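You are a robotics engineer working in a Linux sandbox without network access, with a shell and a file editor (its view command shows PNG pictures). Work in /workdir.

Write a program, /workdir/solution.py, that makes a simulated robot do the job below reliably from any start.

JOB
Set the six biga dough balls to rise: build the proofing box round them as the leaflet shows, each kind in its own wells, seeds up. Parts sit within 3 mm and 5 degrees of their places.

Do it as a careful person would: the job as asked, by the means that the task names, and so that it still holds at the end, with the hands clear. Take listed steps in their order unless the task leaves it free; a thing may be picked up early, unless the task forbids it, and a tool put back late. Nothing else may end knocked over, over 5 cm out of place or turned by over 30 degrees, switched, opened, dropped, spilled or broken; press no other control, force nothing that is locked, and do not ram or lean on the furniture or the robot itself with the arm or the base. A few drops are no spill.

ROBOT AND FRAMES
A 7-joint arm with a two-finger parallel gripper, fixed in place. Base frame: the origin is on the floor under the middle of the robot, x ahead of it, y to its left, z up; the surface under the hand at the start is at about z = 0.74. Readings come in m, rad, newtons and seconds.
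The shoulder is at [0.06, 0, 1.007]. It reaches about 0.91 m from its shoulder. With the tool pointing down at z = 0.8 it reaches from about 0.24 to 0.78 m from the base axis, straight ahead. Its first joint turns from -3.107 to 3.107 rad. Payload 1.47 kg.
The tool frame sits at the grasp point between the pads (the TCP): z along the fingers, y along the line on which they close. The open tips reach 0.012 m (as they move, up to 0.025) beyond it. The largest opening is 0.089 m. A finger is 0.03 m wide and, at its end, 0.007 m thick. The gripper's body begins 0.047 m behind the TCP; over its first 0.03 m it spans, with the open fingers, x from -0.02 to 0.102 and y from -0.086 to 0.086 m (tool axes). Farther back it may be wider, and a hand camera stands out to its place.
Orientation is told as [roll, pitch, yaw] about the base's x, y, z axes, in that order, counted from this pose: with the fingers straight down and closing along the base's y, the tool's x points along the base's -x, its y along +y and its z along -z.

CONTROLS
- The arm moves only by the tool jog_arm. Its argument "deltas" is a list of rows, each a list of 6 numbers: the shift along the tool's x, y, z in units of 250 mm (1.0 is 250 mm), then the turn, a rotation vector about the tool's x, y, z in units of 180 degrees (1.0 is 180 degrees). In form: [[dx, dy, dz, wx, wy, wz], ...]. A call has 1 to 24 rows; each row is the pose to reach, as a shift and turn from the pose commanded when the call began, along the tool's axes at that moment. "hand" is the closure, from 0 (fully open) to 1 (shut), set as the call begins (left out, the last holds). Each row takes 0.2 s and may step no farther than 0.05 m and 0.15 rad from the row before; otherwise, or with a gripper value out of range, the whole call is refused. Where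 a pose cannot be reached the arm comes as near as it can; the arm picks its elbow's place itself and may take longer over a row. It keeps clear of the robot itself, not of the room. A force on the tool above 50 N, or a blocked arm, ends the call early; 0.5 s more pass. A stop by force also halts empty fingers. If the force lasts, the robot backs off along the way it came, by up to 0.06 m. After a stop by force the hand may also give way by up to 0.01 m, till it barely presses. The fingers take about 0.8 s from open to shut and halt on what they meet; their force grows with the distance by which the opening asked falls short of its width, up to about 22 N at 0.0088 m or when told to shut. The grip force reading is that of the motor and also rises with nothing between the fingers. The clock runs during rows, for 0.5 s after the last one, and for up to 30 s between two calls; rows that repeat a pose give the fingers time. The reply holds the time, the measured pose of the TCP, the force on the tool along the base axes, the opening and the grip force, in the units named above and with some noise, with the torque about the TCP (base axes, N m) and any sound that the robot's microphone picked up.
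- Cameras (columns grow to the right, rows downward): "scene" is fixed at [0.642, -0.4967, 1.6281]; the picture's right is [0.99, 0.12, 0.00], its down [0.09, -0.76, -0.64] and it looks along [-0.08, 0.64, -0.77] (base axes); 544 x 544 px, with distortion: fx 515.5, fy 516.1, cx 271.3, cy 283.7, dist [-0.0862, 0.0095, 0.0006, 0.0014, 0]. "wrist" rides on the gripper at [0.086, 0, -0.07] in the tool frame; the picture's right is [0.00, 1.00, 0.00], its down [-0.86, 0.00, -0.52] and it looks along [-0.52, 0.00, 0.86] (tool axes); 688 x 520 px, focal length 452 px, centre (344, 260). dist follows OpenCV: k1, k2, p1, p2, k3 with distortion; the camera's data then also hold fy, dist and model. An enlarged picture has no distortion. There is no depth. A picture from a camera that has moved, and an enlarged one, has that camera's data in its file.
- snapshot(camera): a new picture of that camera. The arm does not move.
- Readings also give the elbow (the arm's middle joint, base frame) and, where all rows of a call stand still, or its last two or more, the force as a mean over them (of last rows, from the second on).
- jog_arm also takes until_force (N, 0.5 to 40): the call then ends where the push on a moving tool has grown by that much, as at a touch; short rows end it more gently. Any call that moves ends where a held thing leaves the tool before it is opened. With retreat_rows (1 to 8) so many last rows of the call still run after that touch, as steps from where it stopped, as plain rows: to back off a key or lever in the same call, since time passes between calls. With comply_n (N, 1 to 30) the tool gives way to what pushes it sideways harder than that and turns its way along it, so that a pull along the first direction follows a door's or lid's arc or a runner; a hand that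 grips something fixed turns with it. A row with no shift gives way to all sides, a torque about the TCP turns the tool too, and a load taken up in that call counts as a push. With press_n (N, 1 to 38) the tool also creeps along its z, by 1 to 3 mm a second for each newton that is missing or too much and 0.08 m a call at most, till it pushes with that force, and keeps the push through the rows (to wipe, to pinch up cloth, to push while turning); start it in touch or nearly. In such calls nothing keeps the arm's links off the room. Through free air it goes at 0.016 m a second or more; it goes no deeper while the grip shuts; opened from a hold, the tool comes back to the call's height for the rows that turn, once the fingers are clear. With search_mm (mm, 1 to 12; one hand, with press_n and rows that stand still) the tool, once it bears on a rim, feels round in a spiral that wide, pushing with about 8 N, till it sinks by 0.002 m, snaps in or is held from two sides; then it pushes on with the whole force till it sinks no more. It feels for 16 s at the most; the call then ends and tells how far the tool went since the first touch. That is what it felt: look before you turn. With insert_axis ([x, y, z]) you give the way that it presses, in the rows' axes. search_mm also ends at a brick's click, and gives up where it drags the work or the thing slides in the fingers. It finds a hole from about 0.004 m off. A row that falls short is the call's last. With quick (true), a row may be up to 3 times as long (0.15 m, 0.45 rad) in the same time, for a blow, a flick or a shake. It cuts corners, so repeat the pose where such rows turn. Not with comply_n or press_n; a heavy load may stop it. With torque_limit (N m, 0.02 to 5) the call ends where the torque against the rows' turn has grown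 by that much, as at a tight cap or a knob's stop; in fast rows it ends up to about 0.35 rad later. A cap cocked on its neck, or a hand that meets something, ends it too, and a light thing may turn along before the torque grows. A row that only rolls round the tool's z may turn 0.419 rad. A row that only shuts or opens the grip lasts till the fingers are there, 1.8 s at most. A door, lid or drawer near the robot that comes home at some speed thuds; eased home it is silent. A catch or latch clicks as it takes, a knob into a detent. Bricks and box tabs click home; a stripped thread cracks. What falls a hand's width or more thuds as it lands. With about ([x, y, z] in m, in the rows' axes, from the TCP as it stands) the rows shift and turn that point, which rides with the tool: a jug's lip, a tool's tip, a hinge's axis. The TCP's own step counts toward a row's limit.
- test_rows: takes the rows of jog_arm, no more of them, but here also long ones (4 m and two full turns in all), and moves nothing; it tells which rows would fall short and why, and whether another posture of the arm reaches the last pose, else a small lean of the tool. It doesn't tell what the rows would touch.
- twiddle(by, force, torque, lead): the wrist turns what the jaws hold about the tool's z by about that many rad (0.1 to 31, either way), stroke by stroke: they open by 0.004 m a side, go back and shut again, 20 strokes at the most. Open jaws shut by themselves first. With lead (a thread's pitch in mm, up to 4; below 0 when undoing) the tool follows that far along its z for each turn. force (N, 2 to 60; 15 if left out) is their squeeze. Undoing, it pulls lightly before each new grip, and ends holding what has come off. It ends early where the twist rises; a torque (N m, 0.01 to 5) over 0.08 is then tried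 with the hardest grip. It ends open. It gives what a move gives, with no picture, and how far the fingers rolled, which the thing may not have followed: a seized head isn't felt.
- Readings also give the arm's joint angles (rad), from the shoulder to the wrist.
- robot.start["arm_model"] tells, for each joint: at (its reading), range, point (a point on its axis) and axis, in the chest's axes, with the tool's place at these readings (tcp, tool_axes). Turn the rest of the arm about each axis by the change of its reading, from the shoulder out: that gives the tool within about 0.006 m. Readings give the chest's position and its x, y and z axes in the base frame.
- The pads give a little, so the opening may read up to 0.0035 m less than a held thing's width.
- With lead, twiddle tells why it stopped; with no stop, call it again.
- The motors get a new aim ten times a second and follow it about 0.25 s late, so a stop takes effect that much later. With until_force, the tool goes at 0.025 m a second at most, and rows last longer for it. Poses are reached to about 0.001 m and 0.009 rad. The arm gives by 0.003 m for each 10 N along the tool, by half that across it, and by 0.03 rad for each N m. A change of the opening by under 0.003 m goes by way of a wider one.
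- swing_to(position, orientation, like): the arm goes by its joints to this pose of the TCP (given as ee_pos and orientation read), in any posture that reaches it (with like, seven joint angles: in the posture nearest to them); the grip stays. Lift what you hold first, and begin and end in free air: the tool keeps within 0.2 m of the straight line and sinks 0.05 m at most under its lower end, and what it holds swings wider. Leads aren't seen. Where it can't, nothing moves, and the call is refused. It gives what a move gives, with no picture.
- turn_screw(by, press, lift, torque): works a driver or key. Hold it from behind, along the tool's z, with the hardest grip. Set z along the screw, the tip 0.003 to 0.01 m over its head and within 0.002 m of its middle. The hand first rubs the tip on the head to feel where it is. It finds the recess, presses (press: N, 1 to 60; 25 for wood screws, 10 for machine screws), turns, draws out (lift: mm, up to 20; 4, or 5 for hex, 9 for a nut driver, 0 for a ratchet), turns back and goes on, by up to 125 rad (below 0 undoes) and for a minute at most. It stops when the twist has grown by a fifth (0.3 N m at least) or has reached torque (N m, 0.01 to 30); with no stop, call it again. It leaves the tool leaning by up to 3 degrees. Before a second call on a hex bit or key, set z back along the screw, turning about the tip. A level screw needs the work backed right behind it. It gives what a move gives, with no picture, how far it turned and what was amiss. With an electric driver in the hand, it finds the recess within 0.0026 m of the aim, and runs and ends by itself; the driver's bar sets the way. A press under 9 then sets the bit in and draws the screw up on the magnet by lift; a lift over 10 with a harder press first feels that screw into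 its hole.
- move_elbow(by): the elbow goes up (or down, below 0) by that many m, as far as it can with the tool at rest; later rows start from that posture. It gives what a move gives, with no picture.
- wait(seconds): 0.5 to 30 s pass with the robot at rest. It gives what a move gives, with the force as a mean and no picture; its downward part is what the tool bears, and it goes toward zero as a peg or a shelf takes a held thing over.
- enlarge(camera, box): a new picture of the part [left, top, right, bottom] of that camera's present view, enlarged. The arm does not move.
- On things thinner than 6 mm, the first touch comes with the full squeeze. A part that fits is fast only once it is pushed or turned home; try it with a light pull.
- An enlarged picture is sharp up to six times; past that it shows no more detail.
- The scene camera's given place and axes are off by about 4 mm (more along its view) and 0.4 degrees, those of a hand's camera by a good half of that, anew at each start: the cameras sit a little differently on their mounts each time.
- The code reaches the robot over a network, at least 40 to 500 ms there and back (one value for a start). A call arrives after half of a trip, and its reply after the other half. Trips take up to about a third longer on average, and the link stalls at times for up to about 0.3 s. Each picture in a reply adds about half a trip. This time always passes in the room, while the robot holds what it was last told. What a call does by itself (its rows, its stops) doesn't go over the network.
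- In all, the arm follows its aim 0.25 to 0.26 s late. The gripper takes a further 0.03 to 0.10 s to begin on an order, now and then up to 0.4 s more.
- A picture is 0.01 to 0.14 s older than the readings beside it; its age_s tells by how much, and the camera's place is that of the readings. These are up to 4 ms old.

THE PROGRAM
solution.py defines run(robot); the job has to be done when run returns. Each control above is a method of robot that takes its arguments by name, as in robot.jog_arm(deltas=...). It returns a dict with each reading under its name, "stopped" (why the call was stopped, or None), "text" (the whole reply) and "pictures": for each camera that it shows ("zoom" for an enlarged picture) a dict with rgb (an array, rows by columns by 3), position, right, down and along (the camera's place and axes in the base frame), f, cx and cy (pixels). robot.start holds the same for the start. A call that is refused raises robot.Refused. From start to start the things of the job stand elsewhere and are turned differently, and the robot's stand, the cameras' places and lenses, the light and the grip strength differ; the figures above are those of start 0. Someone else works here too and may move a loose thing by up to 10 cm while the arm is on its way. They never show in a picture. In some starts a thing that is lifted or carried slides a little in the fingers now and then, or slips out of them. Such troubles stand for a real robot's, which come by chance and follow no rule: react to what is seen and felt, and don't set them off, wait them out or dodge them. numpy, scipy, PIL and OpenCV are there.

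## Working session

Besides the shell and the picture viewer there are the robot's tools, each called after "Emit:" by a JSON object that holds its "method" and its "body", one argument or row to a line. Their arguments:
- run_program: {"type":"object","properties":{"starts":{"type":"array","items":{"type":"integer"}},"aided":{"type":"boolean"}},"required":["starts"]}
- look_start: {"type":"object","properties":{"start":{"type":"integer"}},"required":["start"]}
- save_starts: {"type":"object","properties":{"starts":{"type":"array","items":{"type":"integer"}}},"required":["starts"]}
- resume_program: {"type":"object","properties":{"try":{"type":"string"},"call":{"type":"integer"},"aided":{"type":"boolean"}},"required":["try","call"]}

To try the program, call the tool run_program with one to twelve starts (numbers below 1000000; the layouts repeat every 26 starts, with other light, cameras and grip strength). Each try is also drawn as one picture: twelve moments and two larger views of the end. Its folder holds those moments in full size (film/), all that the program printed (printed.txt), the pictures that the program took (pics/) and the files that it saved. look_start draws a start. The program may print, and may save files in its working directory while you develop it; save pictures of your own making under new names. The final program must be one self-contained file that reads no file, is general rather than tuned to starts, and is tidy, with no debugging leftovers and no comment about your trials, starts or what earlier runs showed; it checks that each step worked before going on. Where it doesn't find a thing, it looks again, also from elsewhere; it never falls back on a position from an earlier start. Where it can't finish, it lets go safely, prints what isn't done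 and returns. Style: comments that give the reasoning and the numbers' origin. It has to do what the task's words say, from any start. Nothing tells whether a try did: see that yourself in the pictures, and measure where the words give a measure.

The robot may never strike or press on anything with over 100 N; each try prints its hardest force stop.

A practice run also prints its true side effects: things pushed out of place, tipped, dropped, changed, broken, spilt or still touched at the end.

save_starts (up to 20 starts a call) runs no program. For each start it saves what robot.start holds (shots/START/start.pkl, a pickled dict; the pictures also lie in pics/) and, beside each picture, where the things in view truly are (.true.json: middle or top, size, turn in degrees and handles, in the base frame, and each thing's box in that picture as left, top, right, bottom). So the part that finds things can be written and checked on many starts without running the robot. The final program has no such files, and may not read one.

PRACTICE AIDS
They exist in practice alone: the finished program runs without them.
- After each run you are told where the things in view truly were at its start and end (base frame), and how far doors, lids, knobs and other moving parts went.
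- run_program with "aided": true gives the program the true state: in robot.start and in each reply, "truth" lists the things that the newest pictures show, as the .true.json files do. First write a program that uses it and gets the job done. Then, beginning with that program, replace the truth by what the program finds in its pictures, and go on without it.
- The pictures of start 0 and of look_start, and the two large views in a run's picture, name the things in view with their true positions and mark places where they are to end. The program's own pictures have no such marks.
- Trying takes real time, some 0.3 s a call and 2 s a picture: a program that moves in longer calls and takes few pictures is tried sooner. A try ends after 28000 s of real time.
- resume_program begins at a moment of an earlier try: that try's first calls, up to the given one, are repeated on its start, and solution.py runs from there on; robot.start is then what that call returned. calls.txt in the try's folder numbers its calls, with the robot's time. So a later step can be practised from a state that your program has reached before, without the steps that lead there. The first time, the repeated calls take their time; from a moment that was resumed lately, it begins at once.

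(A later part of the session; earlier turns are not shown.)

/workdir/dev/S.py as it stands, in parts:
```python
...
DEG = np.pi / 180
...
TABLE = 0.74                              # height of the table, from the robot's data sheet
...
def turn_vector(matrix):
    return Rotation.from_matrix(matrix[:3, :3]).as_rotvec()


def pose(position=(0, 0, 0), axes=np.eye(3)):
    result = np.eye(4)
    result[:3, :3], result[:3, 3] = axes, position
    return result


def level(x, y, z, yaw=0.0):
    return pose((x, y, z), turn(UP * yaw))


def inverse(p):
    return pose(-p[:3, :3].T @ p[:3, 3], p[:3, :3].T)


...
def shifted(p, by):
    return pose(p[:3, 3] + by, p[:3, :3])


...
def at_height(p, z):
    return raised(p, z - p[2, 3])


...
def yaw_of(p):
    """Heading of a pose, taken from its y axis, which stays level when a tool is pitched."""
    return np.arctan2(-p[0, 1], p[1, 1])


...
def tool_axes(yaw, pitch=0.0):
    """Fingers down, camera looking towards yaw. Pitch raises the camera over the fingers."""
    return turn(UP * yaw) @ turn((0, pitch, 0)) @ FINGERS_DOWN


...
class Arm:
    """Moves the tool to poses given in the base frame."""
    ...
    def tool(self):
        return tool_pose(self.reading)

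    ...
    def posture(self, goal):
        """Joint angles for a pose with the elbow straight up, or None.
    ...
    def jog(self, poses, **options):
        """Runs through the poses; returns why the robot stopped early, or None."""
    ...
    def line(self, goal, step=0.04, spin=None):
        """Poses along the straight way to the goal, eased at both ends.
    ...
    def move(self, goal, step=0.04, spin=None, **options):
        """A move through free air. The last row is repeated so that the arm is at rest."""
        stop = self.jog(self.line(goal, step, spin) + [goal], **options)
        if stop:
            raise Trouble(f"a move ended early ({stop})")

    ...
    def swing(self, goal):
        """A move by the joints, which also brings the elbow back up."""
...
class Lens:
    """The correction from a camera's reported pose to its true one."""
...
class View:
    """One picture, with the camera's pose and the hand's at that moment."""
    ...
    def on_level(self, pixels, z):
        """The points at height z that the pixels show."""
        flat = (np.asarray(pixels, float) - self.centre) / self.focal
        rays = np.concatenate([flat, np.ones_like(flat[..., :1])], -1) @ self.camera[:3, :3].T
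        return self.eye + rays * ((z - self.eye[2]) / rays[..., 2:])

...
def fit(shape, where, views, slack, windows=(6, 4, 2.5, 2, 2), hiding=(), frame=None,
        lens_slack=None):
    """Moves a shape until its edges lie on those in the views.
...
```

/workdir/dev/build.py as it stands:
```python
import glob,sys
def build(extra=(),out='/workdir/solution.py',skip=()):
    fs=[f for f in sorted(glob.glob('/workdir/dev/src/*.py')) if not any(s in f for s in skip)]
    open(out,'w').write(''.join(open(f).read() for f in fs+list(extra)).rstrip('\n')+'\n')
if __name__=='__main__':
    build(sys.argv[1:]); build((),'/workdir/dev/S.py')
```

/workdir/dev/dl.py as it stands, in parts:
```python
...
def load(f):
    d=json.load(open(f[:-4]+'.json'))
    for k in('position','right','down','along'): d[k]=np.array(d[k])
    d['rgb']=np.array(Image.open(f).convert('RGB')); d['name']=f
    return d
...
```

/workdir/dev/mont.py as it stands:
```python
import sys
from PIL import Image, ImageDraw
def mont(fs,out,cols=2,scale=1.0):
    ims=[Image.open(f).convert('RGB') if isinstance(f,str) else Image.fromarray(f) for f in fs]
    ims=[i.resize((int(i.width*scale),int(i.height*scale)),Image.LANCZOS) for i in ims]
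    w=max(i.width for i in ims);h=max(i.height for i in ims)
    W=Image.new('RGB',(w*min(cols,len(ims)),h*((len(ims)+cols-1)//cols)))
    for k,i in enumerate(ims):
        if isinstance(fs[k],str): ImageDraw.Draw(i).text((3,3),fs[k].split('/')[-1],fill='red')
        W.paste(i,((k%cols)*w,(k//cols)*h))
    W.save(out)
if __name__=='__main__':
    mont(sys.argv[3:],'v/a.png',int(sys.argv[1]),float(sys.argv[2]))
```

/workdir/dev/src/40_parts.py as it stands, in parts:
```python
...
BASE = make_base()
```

View /workdir/v/a.png

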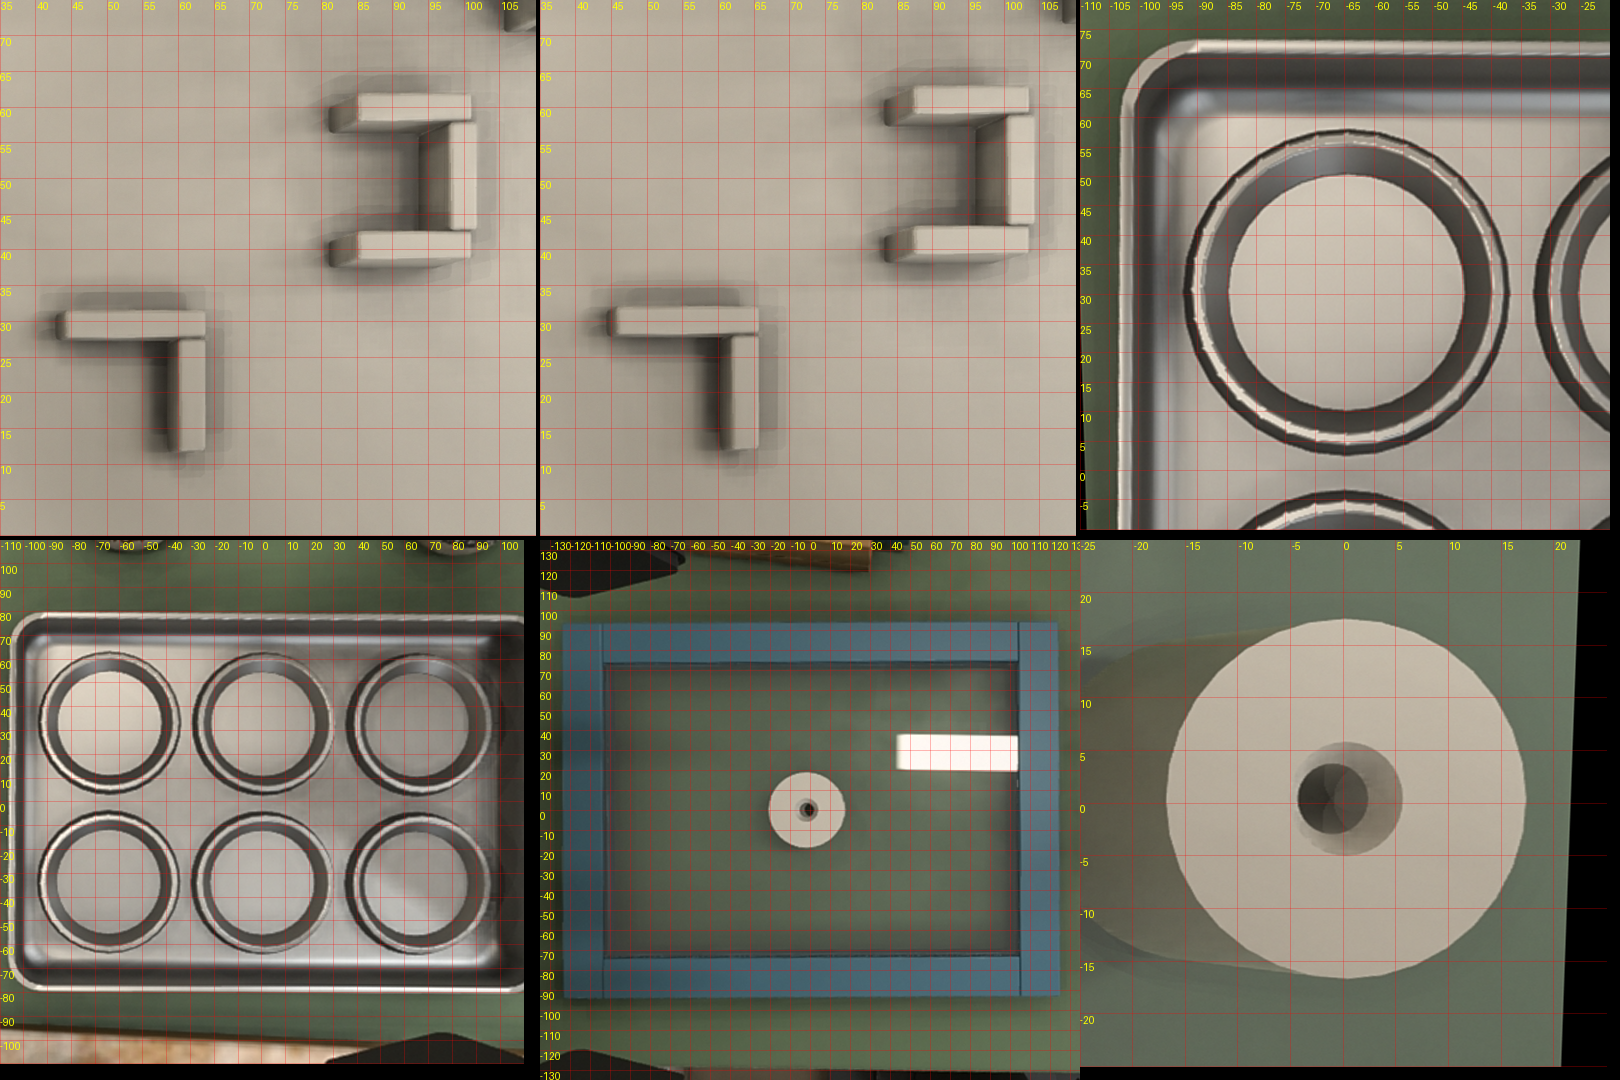

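```bash
cd /workdir; cat > dev/x_collect.py <<'E'
CAMERA_AT = np.array([0.086, 0, -0.07])
CAMERA_LEAN = 31.1 * DEG

def looking_at(target, reach, yaw, slant=0.0):
    axes = tool_axes(yaw, CAMERA_LEAN - slant)
    sight = axes @ np.array([-np.sin(CAMERA_LEAN), 0, np.cos(CAMERA_LEAN)])
    return pose(np.asarray(target) - reach * sight - axes @ CAMERA_AT, axes)

def table_arc(reading, radius):
    view = View(reading, "scene", Lens())
    r, g, b = view.rgb.transpose(2, 0, 1) + 1
    green = ((g > 1.1 * r) & (g > 1.1 * b)).astype(np.uint8)
    green = cv2.morphologyEx(green, cv2.MORPH_OPEN, np.ones((7, 7), np.uint8))
    points = view.on_level(np.argwhere(green)[:, ::-1], TABLE)[:, :2]
    points = points[np.hypot(*points.T) < 1.3]
    hull = ConvexHull(points).equations
    angles = np.arange(-150, 150) * DEG
    arc = radius * np.c_[np.cos(angles), np.sin(angles)]
    inside = (arc @ hull[:, :2].T + hull[:, 2]).max(1) < 0
    return angles[inside].min(), angles[inside].max()

import pickle
def run(robot):
    arm = Arm(robot); L = Lens(); out=[]; truth={}
    def note(r):
        for t in r.get('truth',[]): truth[(t['name'],tuple(t['centre']))]=t
    def snap(tag):
        r=robot.snapshot(camera='wrist'); note(r); out.append((tag,r)); return r
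    note(robot.start)
    a0,a1=table_arc(robot.start,0.62)
    print(a0/DEG,a1/DEG)
    a0+=0.3;a1-=0.3
    n=int(np.ceil((a1-a0)/0.6))+1
    for a in np.linspace(a0,a1,n):
        T=looking_at([0.62*np.cos(a),0.62*np.sin(a),TABLE],0.56,a+np.pi)
        arm.swing(T); arm.move(T); print(a/DEG,arm.joints)
        r=snap('survey')
        v=View(r,'wrist',L)
        if a==a0:
            for box in ([0,0,344,260],[344,0,688,260]): note(robot.enlarge(camera='wrist',box=box))
    b=[t for t in truth.values() if t['name']=='proofing box base'][0]
    c=np.array(b['centre']); az=np.arctan2(c[1],c[0])
    for yaw,sl in ((az+np.pi-2.2,15),(az+np.pi-1.0,35),(az+np.pi,0),(az+np.pi+1.0,35),(az+np.pi+2.2,15)):
        T=looking_at([c[0],c[1],.79],0.33,yaw,sl*DEG)
        if arm.posture(T) is None: print('no posture',yaw); continue
        arm.swing(T); arm.move(T); snap('base')
    th=[t for t in truth.values() if 'thermo' in t['name']]
    if th:
        c=np.array(th[0]['centre']); az=np.arctan2(c[1],c[0])
        for yaw,sl in ((az+np.pi,-10),(az+0.9,35),(az-0.9,35)):
            T=looking_at(c,0.33,yaw,sl*DEG)
            if arm.posture(T) is None: print('no posture',yaw); continue
            arm.swing(T); arm.move(T); snap('thermo')
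            r=robot.enlarge(camera='wrist',box=[258,195,430,325]); note(r); out.append(('thermozoom',r))
    for t in truth.values():
        if not any(k in t['name'] for k in('ball','pane','rail','tile','roll pan','proofing box base','lid')): print(t)
    pickle.dump((robot.start,out,list(truth.values())),open('data.pkl','wb'))
E
python3 dev/build.py dev/x_collect.py
```

```text
(no output)
```

Emit:
{"method": "run_program", "body": {
  "starts": [0,11,14],
  "aided": true
}}

```text
start 0: the program crashed; ended at 5 s after 3 calls; force stops 0; side effects: none; picture: runs/007_start0/film.png
truly, at the start (base frame, m): proofing box base middle [0.426, 0.299, 0.799], turned -45.0 degrees; terracotta warming tile middle [0.277, 0.217, 0.748], turned 157.0 degrees; roll pan middle [0.682, 0.154, 0.752], turned -42.0 degrees; wooden rail middle [0.472, 0.438, 0.75], turned 139.0 degrees; wooden rail middle [0.58, 0.394, 0.75], turned -44.0 degrees; floured dough ball middle [0.426, 0.054, 0.77], turned -169.0 degrees; floured dough ball middle [0.636, -0.137, 0.758], turned 97.0 degrees; poppy seed dough ball middle [0.824, 0.194, 0.758], turned 147.0 degrees; poppy seed dough ball middle [0.535, 0.11, 0.77], turned -45.0 degrees; flax seed dough ball middle [0.561, -0.038, 0.77], turned -15.0 degrees; flax seed dough ball middle [0.725, 0.286, 0.758], turned 23.0 degrees; short side pane middle [0.245, 0.573, 0.797], turned -50.0 degrees; short side pane middle [0.276, 0.599, 0.797], turned -50.0 degrees; long side pane middle [0.307, 0.624, 0.797], turned -50.0 degrees; long side pane middle [0.338, 0.65, 0.797], turned -50.0 degrees; proofing box lid middle [0.164, 0.449, 0.759], turned -44.0 degrees
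truly, at the end (base frame, m): proofing box base middle [0.426, 0.299, 0.799], turned -45.0 degrees; terracotta warming tile middle [0.277, 0.217, 0.748], turned 157.0 degrees; roll pan middle [0.682, 0.154, 0.752], turned -42.0 degrees; wooden rail middle [0.472, 0.438, 0.75], turned 139.0 degrees; wooden rail middle [0.58, 0.394, 0.75], turned -44.0 degrees; floured dough ball middle [0.426, 0.054, 0.77], turned -169.0 degrees; floured dough ball middle [0.636, -0.137, 0.758], turned 97.0 degrees; poppy seed dough ball middle [0.824, 0.194, 0.758], turned 147.0 degrees; poppy seed dough ball middle [0.535, 0.11, 0.77], turned -45.0 degrees; flax seed dough ball middle [0.561, -0.038, 0.77], turned -15.0 degrees; flax seed dough ball middle [0.725, 0.286, 0.758], turned 23.0 degrees; short side pane middle [0.245, 0.573, 0.797], turned -50.0 degrees; short side pane middle [0.276, 0.599, 0.797], turned -50.0 degrees; long side pane middle [0.307, 0.624, 0.797], turned -50.0 degrees; proofing box lid middle [0.164, 0.449, 0.759], turned -44.0 degrees; dial thermometer middle [0.905, 0.125, 0.753], turned -95.0 degrees
-17.0 97.0
0.18873385392469452 [ 0.037 -0.227 -0.028  1.84  -0.01   0.988  0.009]
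Traceback (most recent call last):
  File "solution.py", line 594, in run
    v=View(r,'wrist',L)
  File "solution.py", line 414, in __init__
    self.lens, self.tool, self.gap = lens, tool_pose(reading), reading["finger_gap"]
                                           ~~~~~~~~~^^^^^^^^^
  File "solution.py", line 101, in tool_pose
    angles = Rotation.from_euler("xyz", reading["orientation"])
                                        ~~~~~~~^^^^^^^^^^^^^^^
KeyError: 'orientation'

start 11: the program crashed; ended at 5 s after 3 calls; force stops 0; side effects: none; picture: runs/007_start11/film.png
truly, at the start (base frame, m): proofing box base middle [0.386, 0.365, 0.799], turned -44.0 degrees; terracotta warming tile middle [0.278, 0.231, 0.748], turned -29.0 degrees; roll pan middle [0.651, 0.238, 0.752], turned -67.0 degrees; wooden rail middle [0.499, 0.423, 0.75], turned -46.0 degrees; wooden rail middle [0.483, 0.527, 0.75], turned -36.0 degrees; floured dough ball middle [0.334, 0.126, 0.758], turned 12.0 degrees; floured dough ball middle [0.612, 0.028, 0.77], turned -50.0 degrees; poppy seed dough ball middle [0.495, 0.127, 0.77], turned -122.0 degrees; poppy seed dough ball middle [0.566, -0.095, 0.76], turned 167.0 degrees; flax seed dough ball middle [0.706, -0.009, 0.758], turned 6.0 degrees; flax seed dough ball middle [0.561, 0.089, 0.77], turned -50.0 degrees; short side pane middle [0.238, 0.608, 0.797], turned -29.0 degrees; short side pane middle [0.258, 0.643, 0.797], turned -29.0 degrees; long side pane middle [0.277, 0.678, 0.797], turned -29.0 degrees; long side pane middle [0.297, 0.713, 0.797], turned -29.0 degrees; proofing box lid middle [0.111, 0.501, 0.759], turned -50.0 degrees
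truly, at the end (base frame, m): proofing box base middle [0.386, 0.365, 0.799], turned -44.0 degrees; terracotta warming tile middle [0.278, 0.231, 0.748], turned -29.0 degrees; roll pan middle [0.651, 0.238, 0.752], turned -67.0 degrees; wooden rail middle [0.499, 0.423, 0.75], turned -46.0 degrees; wooden rail middle [0.483, 0.527, 0.75], turned -36.0 degrees; floured dough ball middle [0.334, 0.126, 0.758], turned 12.0 degrees; floured dough ball middle [0.612, 0.028, 0.77], turned -50.0 degrees; poppy seed dough ball middle [0.495, 0.127, 0.77], turned -122.0 degrees; poppy seed dough ball middle [0.566, -0.095, 0.76], turned 167.0 degrees; flax seed dough ball middle [0.706, -0.009, 0.758], turned 6.0 degrees; flax seed dough ball middle [0.561, 0.089, 0.77], turned -50.0 degrees; short side pane middle [0.258, 0.643, 0.797], turned -29.0 degrees; long side pane middle [0.277, 0.678, 0.797], turned -29.0 degrees; long side pane middle [0.297, 0.713, 0.797], turned -29.0 degrees; proofing box lid middle [0.111, 0.501, 0.759], turned -50.0 degrees; dial thermometer middle [0.832, 0.124, 0.783], turned 27.0 degrees
-16.0 104.0
1.1887338539246959 [ 0.04  -0.229 -0.014  1.84  -0.009  0.99   0.009]
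Traceback (most recent call last):
  File "solution.py", line 594, in run
    v=View(r,'wrist',L)
  File "solution.py", line 414, in __init__
    self.lens, self.tool, self.gap = lens, tool_pose(reading), reading["finger_gap"]
                                           ~~~~~~~~~^^^^^^^^^
  File "solution.py", line 101, in tool_pose
    angles = Rotation.from_euler("xyz", reading["orientation"])
                                        ~~~~~~~^^^^^^^^^^^^^^^
KeyError: 'orientation'

start 14: the program crashed; ended at 5 s after 3 calls; force stops 0; side effects: none; picture: runs/007_start14/film.png
truly, at the start (base frame, m): proofing box base middle [0.461, -0.061, 0.799], turned -92.0 degrees; terracotta warming tile middle [0.308, -0.025, 0.748], turned 82.0 degrees; roll pan middle [0.578, -0.36, 0.752], turned -7.0 degrees; wooden rail middle [0.584, -0.152, 0.75], turned -90.0 degrees; wooden rail middle [0.651, -0.035, 0.75], turned -75.0 degrees; floured dough ball middle [0.308, -0.218, 0.758], turned 153.0 degrees; floured dough ball middle [0.348, -0.456, 0.77], turned -74.0 degrees; poppy seed dough ball middle [0.377, -0.37, 0.77], turned -81.0 degrees; poppy seed dough ball middle [0.406, -0.3, 0.77], turned -90.0 degrees; flax seed dough ball middle [0.368, -0.546, 0.758], turned -2.0 degrees; flax seed dough ball middle [0.49, -0.596, 0.758], turned -75.0 degrees; short side pane middle [0.556, 0.198, 0.797], turned -65.0 degrees; short side pane middle [0.593, 0.215, 0.797], turned -65.0 degrees; long side pane middle [0.629, 0.232, 0.797], turned -65.0 degrees; long side pane middle [0.665, 0.249, 0.797], turned -65.0 degrees; proofing box lid middle [0.36, 0.213, 0.759], turned -90.0 degrees
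truly, at the end (base frame, m): proofing box base middle [0.461, -0.061, 0.799], turned -92.0 degrees; terracotta warming tile middle [0.308, -0.025, 0.748], turned 82.0 degrees; roll pan middle [0.578, -0.36, 0.752], turned -7.0 degrees; wooden rail middle [0.584, -0.152, 0.75], turned -90.0 degrees; floured dough ball middle [0.308, -0.218, 0.758], turned 153.0 degrees; floured dough ball middle [0.348, -0.456, 0.77], turned -74.0 degrees; poppy seed dough ball middle [0.377, -0.37, 0.77], turned -81.0 degrees; poppy seed dough ball middle [0.406, -0.3, 0.77], turned -90.0 degrees; flax seed dough ball middle [0.368, -0.546, 0.758], turned -2.0 degrees; flax seed dough ball middle [0.49, -0.596, 0.758], turned -75.0 degrees; short side pane middle [0.556, 0.198, 0.797], turned -65.0 degrees; short side pane middle [0.593, 0.215, 0.797], turned -65.0 degrees; long side pane middle [0.629, 0.232, 0.797], turned -65.0 degrees; long side pane middle [0.665, 0.249, 0.797], turned -65.0 degrees; proofing box lid middle [0.36, 0.213, 0.759], turned -90.0 degrees; dial thermometer middle [0.526, -0.508, 0.783], turned -114.0 degrees
-67.0 29.999999999999996
-49.811266146075305 [-0.897 -0.152 -0.068  1.766  0.049  0.983 -0.113]
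Traceback (most recent call last):
  File "solution.py", line 594, in run
    v=View(r,'wrist',L)
  File "solution.py", line 414, in __init__
    self.lens, self.tool, self.gap = lens, tool_pose(reading), reading["finger_gap"]
                                           ~~~~~~~~~^^^^^^^^^
  File "solution.py", line 101, in tool_pose
    angles = Rotation.from_euler("xyz", reading["orientation"])
                                        ~~~~~~~^^^^^^^^^^^^^^^
KeyError: 'orientation'
```

```bash
cd /workdir; tail -n 30 runs/007*/printed.txt; ls runs/007*
```

```text
==> runs/007_start0/printed.txt <==
-17.0 97.0
0.18873385392469452 [ 0.037 -0.227 -0.028  1.84  -0.01   0.988  0.009]
Traceback (most recent call last):
  File "solution.py", line 594, in run
    v=View(r,'wrist',L)
  File "solution.py", line 414, in __init__
    self.lens, self.tool, self.gap = lens, tool_pose(reading), reading["finger_gap"]
                                           ~~~~~~~~~^^^^^^^^^
  File "solution.py", line 101, in tool_pose
    angles = Rotation.from_euler("xyz", reading["orientation"])
                                        ~~~~~~~^^^^^^^^^^^^^^^
KeyError: 'orientation'

==> runs/007_start11/printed.txt <==
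-16.0 104.0
1.1887338539246959 [ 0.04  -0.229 -0.014  1.84  -0.009  0.99   0.009]
Traceback (most recent call last):
  File "solution.py", line 594, in run
    v=View(r,'wrist',L)
  File "solution.py", line 414, in __init__
    self.lens, self.tool, self.gap = lens, tool_pose(reading), reading["finger_gap"]
                                           ~~~~~~~~~^^^^^^^^^
  File "solution.py", line 101, in tool_pose
    angles = Rotation.from_euler("xyz", reading["orientation"])
                                        ~~~~~~~^^^^^^^^^^^^^^^
KeyError: 'orientation'

==> runs/007_start14/printed.txt <==
-67.0 29.999999999999996
-49.811266146075305 [-0.897 -0.152 -0.068  1.766  0.049  0.983 -0.113]
Traceback (most recent call last):
  File "solution.py", line 594, in run
    v=View(r,'wrist',L)
  File "solution.py", line 414, in __init__
    self.lens, self.tool, self.gap = lens, tool_pose(reading), reading["finger_gap"]
                                           ~~~~~~~~~^^^^^^^^^
  File "solution.py", line 101, in tool_pose
    angles = Rotation.from_euler("xyz", reading["orientation"])
                                        ~~~~~~~^^^^^^^^^^^^^^^
KeyError: 'orientation'
runs/007_start0:
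calls.txt
film
film.png
pics
printed.txt
solution.py

runs/007_start11:
calls.txt
film
film.png
pics
printed.txt
solution.py

runs/007_start14:
calls.txt
film
film.png
pics
printed.txt
solution.py
```

```bash
cd /workdir; cat > dev/t3.py <<'E'
from dl import *; from S import *
for s in range(0,26,3):
    d=pickle.load(open(f'shots/{s}/start.pkl','rb'))
    v=View(d,'wrist',Lens()); M=inverse(v.tool)@v.reported
    N=np.c_[[0,1,0],[-0.8562,0,-0.5166],[-0.5166,0,0.8562]]
    print(s,(M[:3,3]*1e3).round(1),(Rotation.from_matrix(N.T@M[:3,:3]).as_rotvec()*1e3).round(1))
E
python3 dev/t3.py
```

```text
0 [ 85.3  -0.2 -70.7] [-0.  -0.4  1.6]
3 [ 86.2   0.2 -70.7] [-1.5  0.8 -1.2]
6 [ 84.8   0.4 -70.9] [-1.3 -0.  -2.5]
9 [ 85.5  -0.8 -70.8] [-2.3 -0.2 -0.8]
12 [ 86.1  -0.6 -70.9] [ 0.6 -0.6 -0.4]
15 [ 84.8   0.2 -71. ] [-0.4  0.2  0.5]
18 [ 85.5  -0.6 -70.5] [ 0.5 -1.2  1.3]
21 [ 86.3  -0.6 -70.8] [-1.3  0.  -1.2]
24 [ 85.    0.  -70.9] [ 1.  -1.1  2. ]
```

```bash
cd /workdir; python3 - <<'E'
s=open('dev/x_collect.py').read()
s=s.replace("r=robot.snapshot(camera='wrist'); note(r); out.append((tag,r)); return r","r={**arm.reading,**robot.snapshot(camera='wrist')}; note(r); out.append((tag,r)); return r")
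s=s.replace("out.append(('thermozoom',r))","out.append(('thermozoom',{**arm.reading,**r}))")
s=s.replace("; print(a/DEG,arm.joints)","")
s=s.replace("""        if a==a0:
            for box in ([0,0,344,260],[344,0,688,260]): note(robot.enlarge(camera='wrist',box=box))
""","")
open('dev/x_collect.py','w').write(s)
E
python3 dev/build.py dev/x_collect.py
```

```text
(no output)
```

Emit:
{"method": "run_program", "body": {
  "starts": [0,11,22],
  "aided": true
}}

```text
start 0: the program ran to its end; ended at 37 s after 27 calls; force stops 0; side effects: none; picture: runs/008_start0/film.png
truly, at the start (base frame, m): proofing box base middle [0.426, 0.299, 0.799], turned -45.0 degrees; terracotta warming tile middle [0.277, 0.217, 0.748], turned 157.0 degrees; roll pan middle [0.682, 0.154, 0.752], turned -42.0 degrees; wooden rail middle [0.472, 0.438, 0.75], turned 139.0 degrees; wooden rail middle [0.58, 0.394, 0.75], turned -44.0 degrees; floured dough ball middle [0.426, 0.054, 0.77], turned -169.0 degrees; floured dough ball middle [0.636, -0.137, 0.758], turned 97.0 degrees; poppy seed dough ball middle [0.824, 0.194, 0.758], turned 147.0 degrees; poppy seed dough ball middle [0.535, 0.11, 0.77], turned -45.0 degrees; flax seed dough ball middle [0.561, -0.038, 0.77], turned -15.0 degrees; flax seed dough ball middle [0.725, 0.286, 0.758], turned 23.0 degrees; short side pane middle [0.245, 0.573, 0.797], turned -50.0 degrees; short side pane middle [0.276, 0.599, 0.797], turned -50.0 degrees; long side pane middle [0.307, 0.624, 0.797], turned -50.0 degrees; long side pane middle [0.338, 0.65, 0.797], turned -50.0 degrees; proofing box lid middle [0.164, 0.449, 0.759], turned -44.0 degrees
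truly, at the end (base frame, m): proofing box base middle [0.426, 0.299, 0.799], turned -45.0 degrees; terracotta warming tile middle [0.277, 0.217, 0.748], turned 157.0 degrees; roll pan middle [0.682, 0.154, 0.752], turned -42.0 degrees; wooden rail middle [0.472, 0.438, 0.75], turned 139.0 degrees; wooden rail middle [0.58, 0.394, 0.75], turned -44.0 degrees; floured dough ball middle [0.426, 0.054, 0.77], turned -169.0 degrees; floured dough ball middle [0.636, -0.137, 0.758], turned 97.0 degrees; poppy seed dough ball middle [0.824, 0.194, 0.758], turned 147.0 degrees; poppy seed dough ball middle [0.535, 0.11, 0.77], turned -45.0 degrees; flax seed dough ball middle [0.561, -0.038, 0.77], turned -15.0 degrees; flax seed dough ball middle [0.725, 0.286, 0.758], turned 23.0 degrees; short side pane middle [0.245, 0.573, 0.797], turned -50.0 degrees; short side pane middle [0.276, 0.599, 0.797], turned -50.0 degrees; long side pane middle [0.307, 0.624, 0.797], turned -50.0 degrees; long side pane middle [0.338, 0.65, 0.797], turned -50.0 degrees; proofing box lid middle [0.164, 0.449, 0.759], turned -44.0 degrees
-17.0 97.0

start 11: the program ran to its end; ended at 32 s after 27 calls; force stops 0; side effects: none; picture: runs/008_start11/film.png
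truly, at the start (base frame, m): proofing box base middle [0.386, 0.365, 0.799], turned -44.0 degrees; terracotta warming tile middle [0.278, 0.231, 0.748], turned -29.0 degrees; roll pan middle [0.651, 0.238, 0.752], turned -67.0 degrees; wooden rail middle [0.499, 0.423, 0.75], turned -46.0 degrees; wooden rail middle [0.483, 0.527, 0.75], turned -36.0 degrees; floured dough ball middle [0.334, 0.126, 0.758], turned 12.0 degrees; floured dough ball middle [0.612, 0.028, 0.77], turned -50.0 degrees; poppy seed dough ball middle [0.495, 0.127, 0.77], turned -122.0 degrees; poppy seed dough ball middle [0.566, -0.095, 0.76], turned 167.0 degrees; flax seed dough ball middle [0.706, -0.009, 0.758], turned 6.0 degrees; flax seed dough ball middle [0.561, 0.089, 0.77], turned -50.0 degrees; short side pane middle [0.238, 0.608, 0.797], turned -29.0 degrees; short side pane middle [0.258, 0.643, 0.797], turned -29.0 degrees; long side pane middle [0.277, 0.678, 0.797], turned -29.0 degrees; long side pane middle [0.297, 0.713, 0.797], turned -29.0 degrees; proofing box lid middle [0.111, 0.501, 0.759], turned -50.0 degrees
truly, at the end (base frame, m): proofing box base middle [0.386, 0.365, 0.799], turned -44.0 degrees; terracotta warming tile middle [0.278, 0.231, 0.748], turned -29.0 degrees; roll pan middle [0.651, 0.238, 0.752], turned -67.0 degrees; wooden rail middle [0.499, 0.423, 0.75], turned -46.0 degrees; wooden rail middle [0.483, 0.527, 0.75], turned -36.0 degrees; floured dough ball middle [0.334, 0.126, 0.758], turned 12.0 degrees; floured dough ball middle [0.612, 0.028, 0.77], turned -50.0 degrees; poppy seed dough ball middle [0.495, 0.127, 0.77], turned -122.0 degrees; poppy seed dough ball middle [0.566, -0.095, 0.76], turned 167.0 degrees; flax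 seed dough ball middle [0.706, -0.009, 0.758], turned 6.0 degrees; flax seed dough ball middle [0.561, 0.089, 0.77], turned -50.0 degrees; short side pane middle [0.238, 0.608, 0.797], turned -29.0 degrees; short side pane middle [0.258, 0.643, 0.797], turned -29.0 degrees; long side pane middle [0.277, 0.678, 0.797], turned -29.0 degrees; long side pane middle [0.297, 0.713, 0.797], turned -29.0 degrees; proofing box lid middle [0.111, 0.501, 0.759], turned -50.0 degrees
-16.0 104.0

start 22: the program ran to its end; ended at 33 s after 27 calls; force stops 0; side effects: none; picture: runs/008_start22/film.png
truly, at the start (base frame, m): proofing box base middle [0.474, -0.027, 0.799], turned -89.0 degrees; terracotta warming tile middle [0.324, 0.018, 0.748], turned 94.0 degrees; roll pan middle [0.546, -0.303, 0.752], turned -89.0 degrees; wooden rail middle [0.6, -0.048, 0.75], turned -90.0 degrees; wooden rail middle [0.65, -0.006, 0.75], turned 78.0 degrees; floured dough ball middle [0.368, -0.363, 0.77], turned 40.0 degrees; poppy seed dough ball middle [0.398, -0.493, 0.758], turned 158.0 degrees; poppy seed dough ball middle [0.425, -0.252, 0.77], turned 156.0 degrees; flax seed dough ball middle [0.284, -0.484, 0.758], turned -79.0 degrees; flax seed dough ball middle [0.35, -0.191, 0.764], turned 166.0 degrees; short side pane middle [0.513, 0.223, 0.797], turned -87.0 degrees; short side pane middle [0.553, 0.225, 0.797], turned -87.0 degrees; long side pane middle [0.593, 0.227, 0.797], turned -87.0 degrees; long side pane middle [0.633, 0.229, 0.797], turned -87.0 degrees; proofing box lid middle [0.382, 0.286, 0.759], turned -91.0 degrees; dial thermometer middle [0.785, -0.325, 0.753], turned -117.0 degrees
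truly, at the end (base frame, m): proofing box base middle [0.474, -0.027, 0.799], turned -89.0 degrees; terracotta warming tile middle [0.324, 0.018, 0.748], turned 94.0 degrees; roll pan middle [0.546, -0.303, 0.752], turned -89.0 degrees; wooden rail middle [0.6, -0.048, 0.75], turned -90.0 degrees; wooden rail middle [0.65, -0.006, 0.75], turned 78.0 degrees; floured dough ball middle [0.297, -0.282, 0.77], turned 165.0 degrees; floured dough ball middle [0.368, -0.363, 0.77], turned 40.0 degrees; poppy seed dough ball middle [0.398, -0.493, 0.758], turned 158.0 degrees; poppy seed dough ball middle [0.425, -0.252, 0.77], turned 156.0 degrees; flax seed dough ball middle [0.284, -0.484, 0.758], turned -79.0 degrees; flax seed dough ball middle [0.35, -0.191, 0.764], turned 166.0 degrees; short side pane middle [0.513, 0.223, 0.797], turned -87.0 degrees; short side pane middle [0.553, 0.225, 0.797], turned -87.0 degrees; long side pane middle [0.593, 0.227, 0.797], turned -87.0 degrees; long side pane middle [0.633, 0.229, 0.797], turned -87.0 degrees; proofing box lid middle [0.382, 0.286, 0.759], turned -91.0 degrees
-66.0 55.0
no posture 2.7490649976569923
no posture 0.5074723440671994
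no posture -1.2925276559328007
{'name': 'dial thermometer', 'centre': [0.785, -0.325, 0.753], 'size': [0.042, 0.042, 0.072], 'yaw': -117.0, 'tilt': 72, 'foot_top_z': [0.717, 0.788]}
{'name': 'leaflet', 'centre': [0.805, -0.001, 0.873], 'size': [0.42, 0.193, 0.265], 'yaw': -90.0, 'tilt': 0, 'foot_top_z': [0.74, 1.005]}
```

```bash
cd /workdir; cat > dev/t3.py <<'E'
from dl import *; from S import *
for f in sorted(glob.glob('runs/008*/data.pkl')):
    st,out,tr=pickle.load(open(f,'rb')); print(f)
    for tag,d in [('start',st)]+out:
        if 'zoom' in tag: continue
        v=View(d,'wrist',Lens()); M=inverse(v.tool)@v.reported
        N=np.c_[[0,1,0],[-0.8562,0,-0.5166],[-0.5166,0,0.8562]]
        print(tag,(M[:3,3]*1e3).round(1),(Rotation.from_matrix(M[:3,:3]@N.T).as_rotvec()*1e3).round(1),np.round(d['joint angles'],2))
E
python3 dev/t3.py
```

```text
runs/008_start0/data.pkl
start [ 85.3  -0.2 -70.7] [-0.4 -0.   1.6] [ 0.59  0.04  0.08  1.93 -0.    1.18 -2.47]
survey [ 86.6   0.1 -70.3] [-0.6 -0.3  1.7] [ 0.02 -0.23 -0.01  1.84 -0.01  0.99  0.01]
survey [ 86.3   0.1 -70.6] [-0.3 -0.   1.7] [ 0.52 -0.21  0.01  1.82 -0.04  0.99  0.07]
survey [ 86.2   0.6 -70.4] [ 0.3 -0.3  1. ] [ 1.   -0.14  0.03  1.75 -0.06  0.99  0.13]
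survey [ 86.2   0.6 -70.5] [ 0.3 -0.7  2.1] [ 1.2  -0.05  0.31  1.65 -0.05  1.    0.14]
base [ 86.   -0.7 -70.6] [-1.8 -1.4  2.2] [ 0.78  0.09 -0.03  1.77 -0.2   1.48  2.37]
base [ 86.4  -0.2 -71.1] [-0.1 -0.3  0.9] [ 0.53  0.21 -0.04  1.69  0.06  1.29  0.87]
base [ 86.3   0.3 -70.7] [ 1.  -0.8  1. ] [ 0.7  -0.49  0.    2.58 -0.09  0.52  0.16]
base [ 85.6   0.7 -70.9] [ 0.8 -0.5  1.6] [ 0.84  0.26  0.01  1.63 -0.05  1.31 -0.74]
base [ 85.2  -0.1 -70.7] [-1.  -1.   1.7] [ 0.57  0.07  0.04  1.8   0.23  1.44 -2.25]
runs/008_start11/data.pkl
start [ 85.2   1.  -70.9] [ 0.3 -0.2  0.6] [ 1.64 -0.73 -1.11  2.14 -0.64  1.41 -2.36]
survey [ 86.2  -0.5 -70.6] [ 0.5 -1.4 -0. ] [ 0.04 -0.23 -0.01  1.84 -0.    0.99  0.  ]
survey [ 86.9  -0.4 -70.6] [-0.6 -2.4  0.5] [ 0.58 -0.2   0.01  1.81 -0.04  0.99  0.09]
survey [ 86.5   0.  -70.5] [-0.2 -1.1 -0. ] [ 1.09 -0.12  0.04  1.74 -0.06  0.99  0.13]
survey [ 86.8   0.6 -70.9] [-0.6 -1.4  1.1] [ 1.29 -0.02  0.34  1.62 -0.06  1.01  0.14]
base [ 85.1  -0.5 -70.8] [ 0.9 -0.6 -0.4] [ 0.92  0.15 -0.02  1.7  -0.2   1.5   2.38]
base [ 85.8  -0.8 -71.1] [-0.4 -1.1  0.3] [0.64 0.26 0.02 1.62 0.05 1.3  0.89]
base [ 86.4  -0.3 -70.3] [-0.8 -1.5  0.8] [ 0.84 -0.43  0.03  2.53 -0.09  0.5   0.17]
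base [ 86.3   0.5 -70.6] [ 1.4 -1.6  0.5] [ 0.95  0.32  0.06  1.54 -0.07  1.34 -0.73]
base [ 85.7   0.4 -70.8] [ 0.1 -0.8 -0.5] [ 0.71  0.13  0.06  1.73  0.22  1.45 -2.23]
runs/008_start22/data.pkl
start [ 85.3   0.2 -70.5] [ 1.1 -1.5  0.2] [-0.72 -0.15  0.17  1.99  0.03  1.3   2.58]
survey [ 85.6  -0.5 -71.1] [-1.9  0.9  1.2] [-0.91 -0.15 -0.04  1.76  0.06  1.   -0.12]
survey [ 86.2  -0.2 -70.4] [ 0.5 -0.2 -0.3] [-0.39 -0.22 -0.01  1.83  0.03  0.98 -0.05]
survey [ 86.2  -0.3 -70.6] [-1.1  0.2 -0.4] [ 0.17 -0.22  0.01  1.84 -0.01  0.99  0.03]
survey [ 86.4  -0.1 -70.3] [-1.2  1.   0.6] [ 0.72 -0.18  0.02  1.8  -0.04  0.98  0.09]
base [ 85.4  -0.  -70.6] [ 0.4 -1.1  1.5] [ 0.05 -0.11 -0.03  2.   -0.22  1.44  2.32]
base [ 85.3  -0.4 -70.5] [1.1 0.2 0.7] [-0.07  0.04 -0.2   1.9   0.06  1.25  0.78]
base [ 85.9  -0.6 -70.6] [-2.1 -0.2  0.9] [-0.07 -0.74 -0.    2.74  0.    0.6  -0.01]
base [ 86.2  -0.2 -71.1] [-1.  -0.2  1.8] [ 0.12  0.04  0.01  1.91 -0.05  1.24 -0.8 ]
base [ 86.4   0.2 -70.8] [-1.8 -1.2  1.2] [-0.14 -0.11 -0.    2.    0.21  1.44 -2.33]
```

```bash
cd /workdir; cat > dev/t3.py <<'E'
from dl import *; from S import *
ims=[]
for f in sorted(glob.glob('runs/008*/data.pkl')):
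    st,out,tr=pickle.load(open(f,'rb')); print(f)
    b=[t for t in tr if t['name']=='proofing box base'][0]
    for mode in (0,1):
        L=Lens(); vs=[View(d,'wrist',L) for tag,d in out if tag=='base']
        if mode:
            M=inverse(vs[0].tool)@vs[0].reported
            for v in vs: v.reported=v.tool@M
        W=level(*b['centre'][:2],.74,b['yaw']*DEG)
        g=fit(BASE,W,vs,[.01,.01,.01,0,0,.05],windows=(10,8,6,4,3,2,2,2),lens_slack=[.003]*3+[.006]*3)
        print(mode,((g.where-W)[:3,3]*1e3).round(2),round(g.support,3),(L.fix[:3,3]*1e3).round(1),(turn_vector(L.fix)*1e3).round(1))
        e=[]
        for v in vs:
            h=fit(BASE,g.where,[v],[.01,.01,.01,0,0,.05],windows=(2,2,2)); e.append(np.r_[(h.where-g.where)[:3,3],yaw_of(h.where)-yaw_of(g.where)]*1e3)
        print('   rms',np.sqrt(np.mean(np.square(e),0)).round(2))
    if 'start0' in f or 'start11' in f: ims+=[d['pictures']['wrist']['rgb'] for tag,d in out if tag=='survey'][:4 if 'start0' in f else 1]
    if 'start22' in f: ims+=[d['pictures']['zoom']['rgb'] for tag,d in out if tag=='thermozoom']
mont(ims,'v/a.png',3,0.8)
E
python3 dev/t3.py
```

```text
runs/008_start0/data.pkl
0 [0.94 0.02 0.49] 0.967 [-2.5 -2.4  2.4] [-0.   2.8  2.6]
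   rms [0.18 0.14 0.22 0.53]
1 [ 0.48 -0.    0.39] 0.972 [-1.8 -2.3  2.4] [0.5 1.5 2.4]
   rms [0.12 0.11 0.15 0.82]
runs/008_start11/data.pkl
0 [ 0.11 -0.01  0.49] 0.973 [ 0.6 -2.6  1.6] [ 4.3 -1.6  3.9]
   rms [0.23 0.11 0.22 0.19]
1 [-0.16 -0.52 -0.01] 0.965 [ 0.8 -3.3  1.8] [ 3.9 -0.5  2.8]
   rms [0.32 0.17 0.17 0.73]
runs/008_start22/data.pkl
0 [0.23 0.3  0.53] 0.955 [ 1.2 -0.8 -1. ] [-1.6 -1.6  4.7]
   rms [0.09 0.07 0.17 0.55]
1 [-0.15 -0.06  0.78] 0.95 [-0.5 -0.8 -1.7] [-0.3  4.1 -5. ]
   rms [0.19 0.19 0.33 0.66]
```

View /workdir/v/a.png

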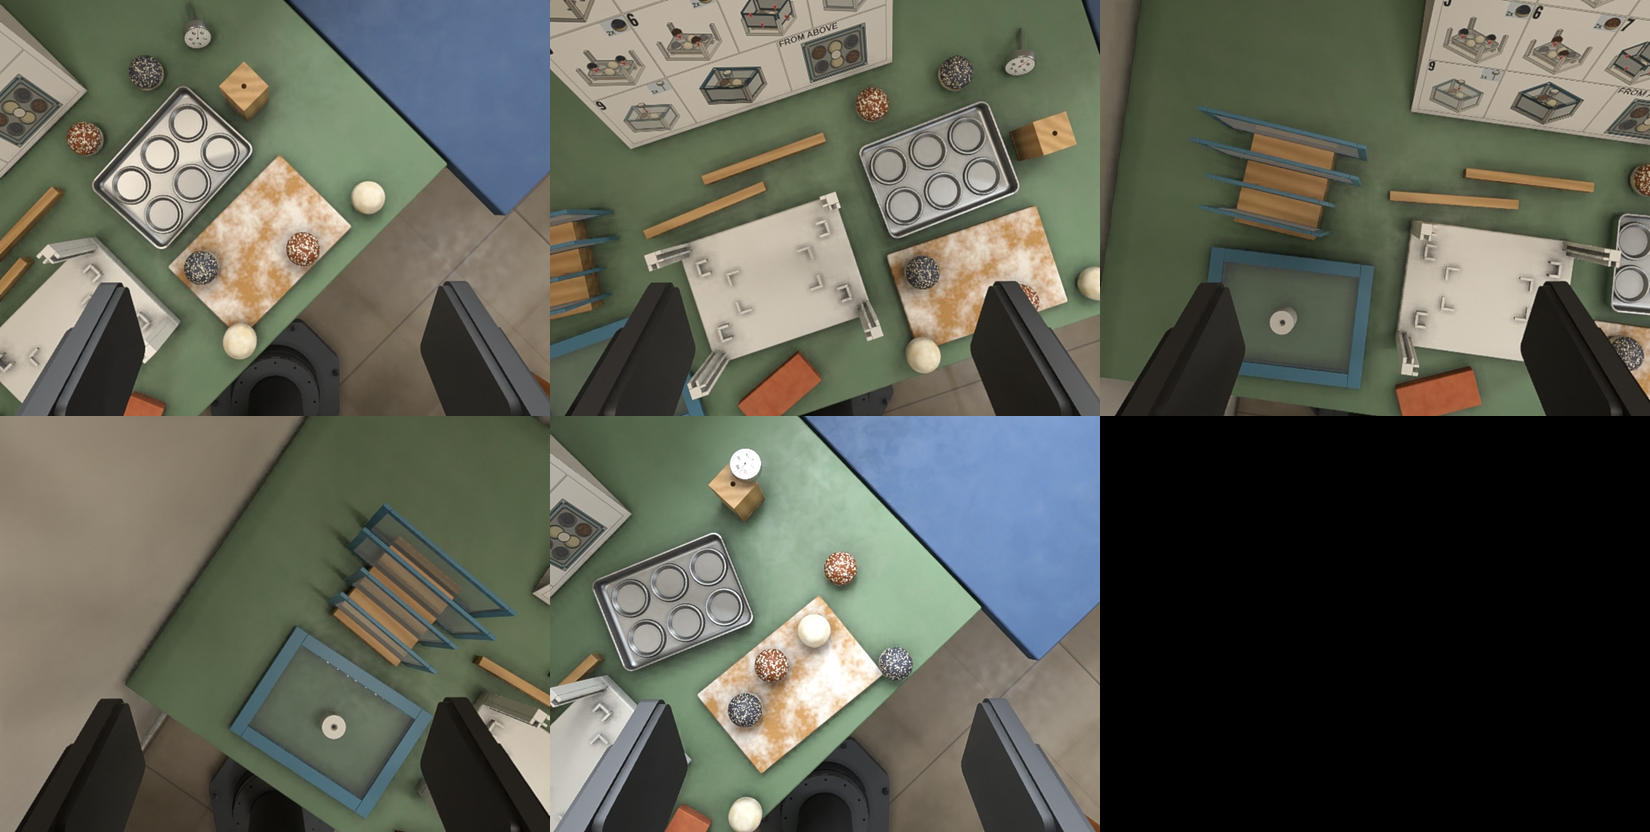

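```bash
cd /workdir; python3 - <<'E'
s=open('dev/x_collect.py').read()
i=s.index("    th=[t for t in truth")
j=s.index("    for t in truth.values():\n        if not any")
new='''    def shots(tag,c,views,w=86):
        az=np.arctan2(c[1],c[0])
        for yaw,sl,d in views:
            T=looking_at(c,d,az+yaw,sl*DEG)
            if arm.posture(T) is None: print('no posture',tag,yaw); continue
            arm.swing(at_height(T,max(T[2,3],1.0))) if arm.posture(at_height(T,max(T[2,3],1.0))) is not None else arm.swing(T)
            arm.move(T); snap(tag)
            r=robot.enlarge(camera='wrist',box=[344-w,260-int(w*.756),344+w,260+int(w*.756)]); out.append((tag+'zoom',{**arm.reading,**r}))
            if T[2,3]<1.0: arm.jog(arm.line(at_height(T,1.0)))
    T=arm.aim
    for k in range(10):
        arm.move(shifted(T,np.array([0.0004,0.0003,-0.0003])*k)); snap('step')
    c={0.474:[0.785,-0.325,0.755],0.386:[0.832,0.124,0.783]}[b['centre'][0]]
    shots('thermo',c,[(np.pi,-15,.3),(np.pi,-35,.3),(0.4,55,.33),(-0.4,55,.33),(-1.2,35,.3),(1.2,35,.3)])
    if b['centre'][0]==0.474:
        shots('ball',[0.398,-0.493,0.758],[(1.3,72,.30),(np.pi,0,.25)],60)
        shots('tilted',[0.35,-0.191,0.764],[(-1.8,55,.28),(np.pi,0,.25)],70)
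        shots('lid',[0.382,0.286,0.75],[(-1.0,70,.33)],130)
        shots('pan',[0.546,-0.303,0.75],[(1.2,65,.33),(-1.3,50,.3)],130)
'''
open('dev/x_close.py','w').write(s[:i]+new+s[j:])
E
python3 dev/build.py dev/x_close.py
```

```text
(no output)
```

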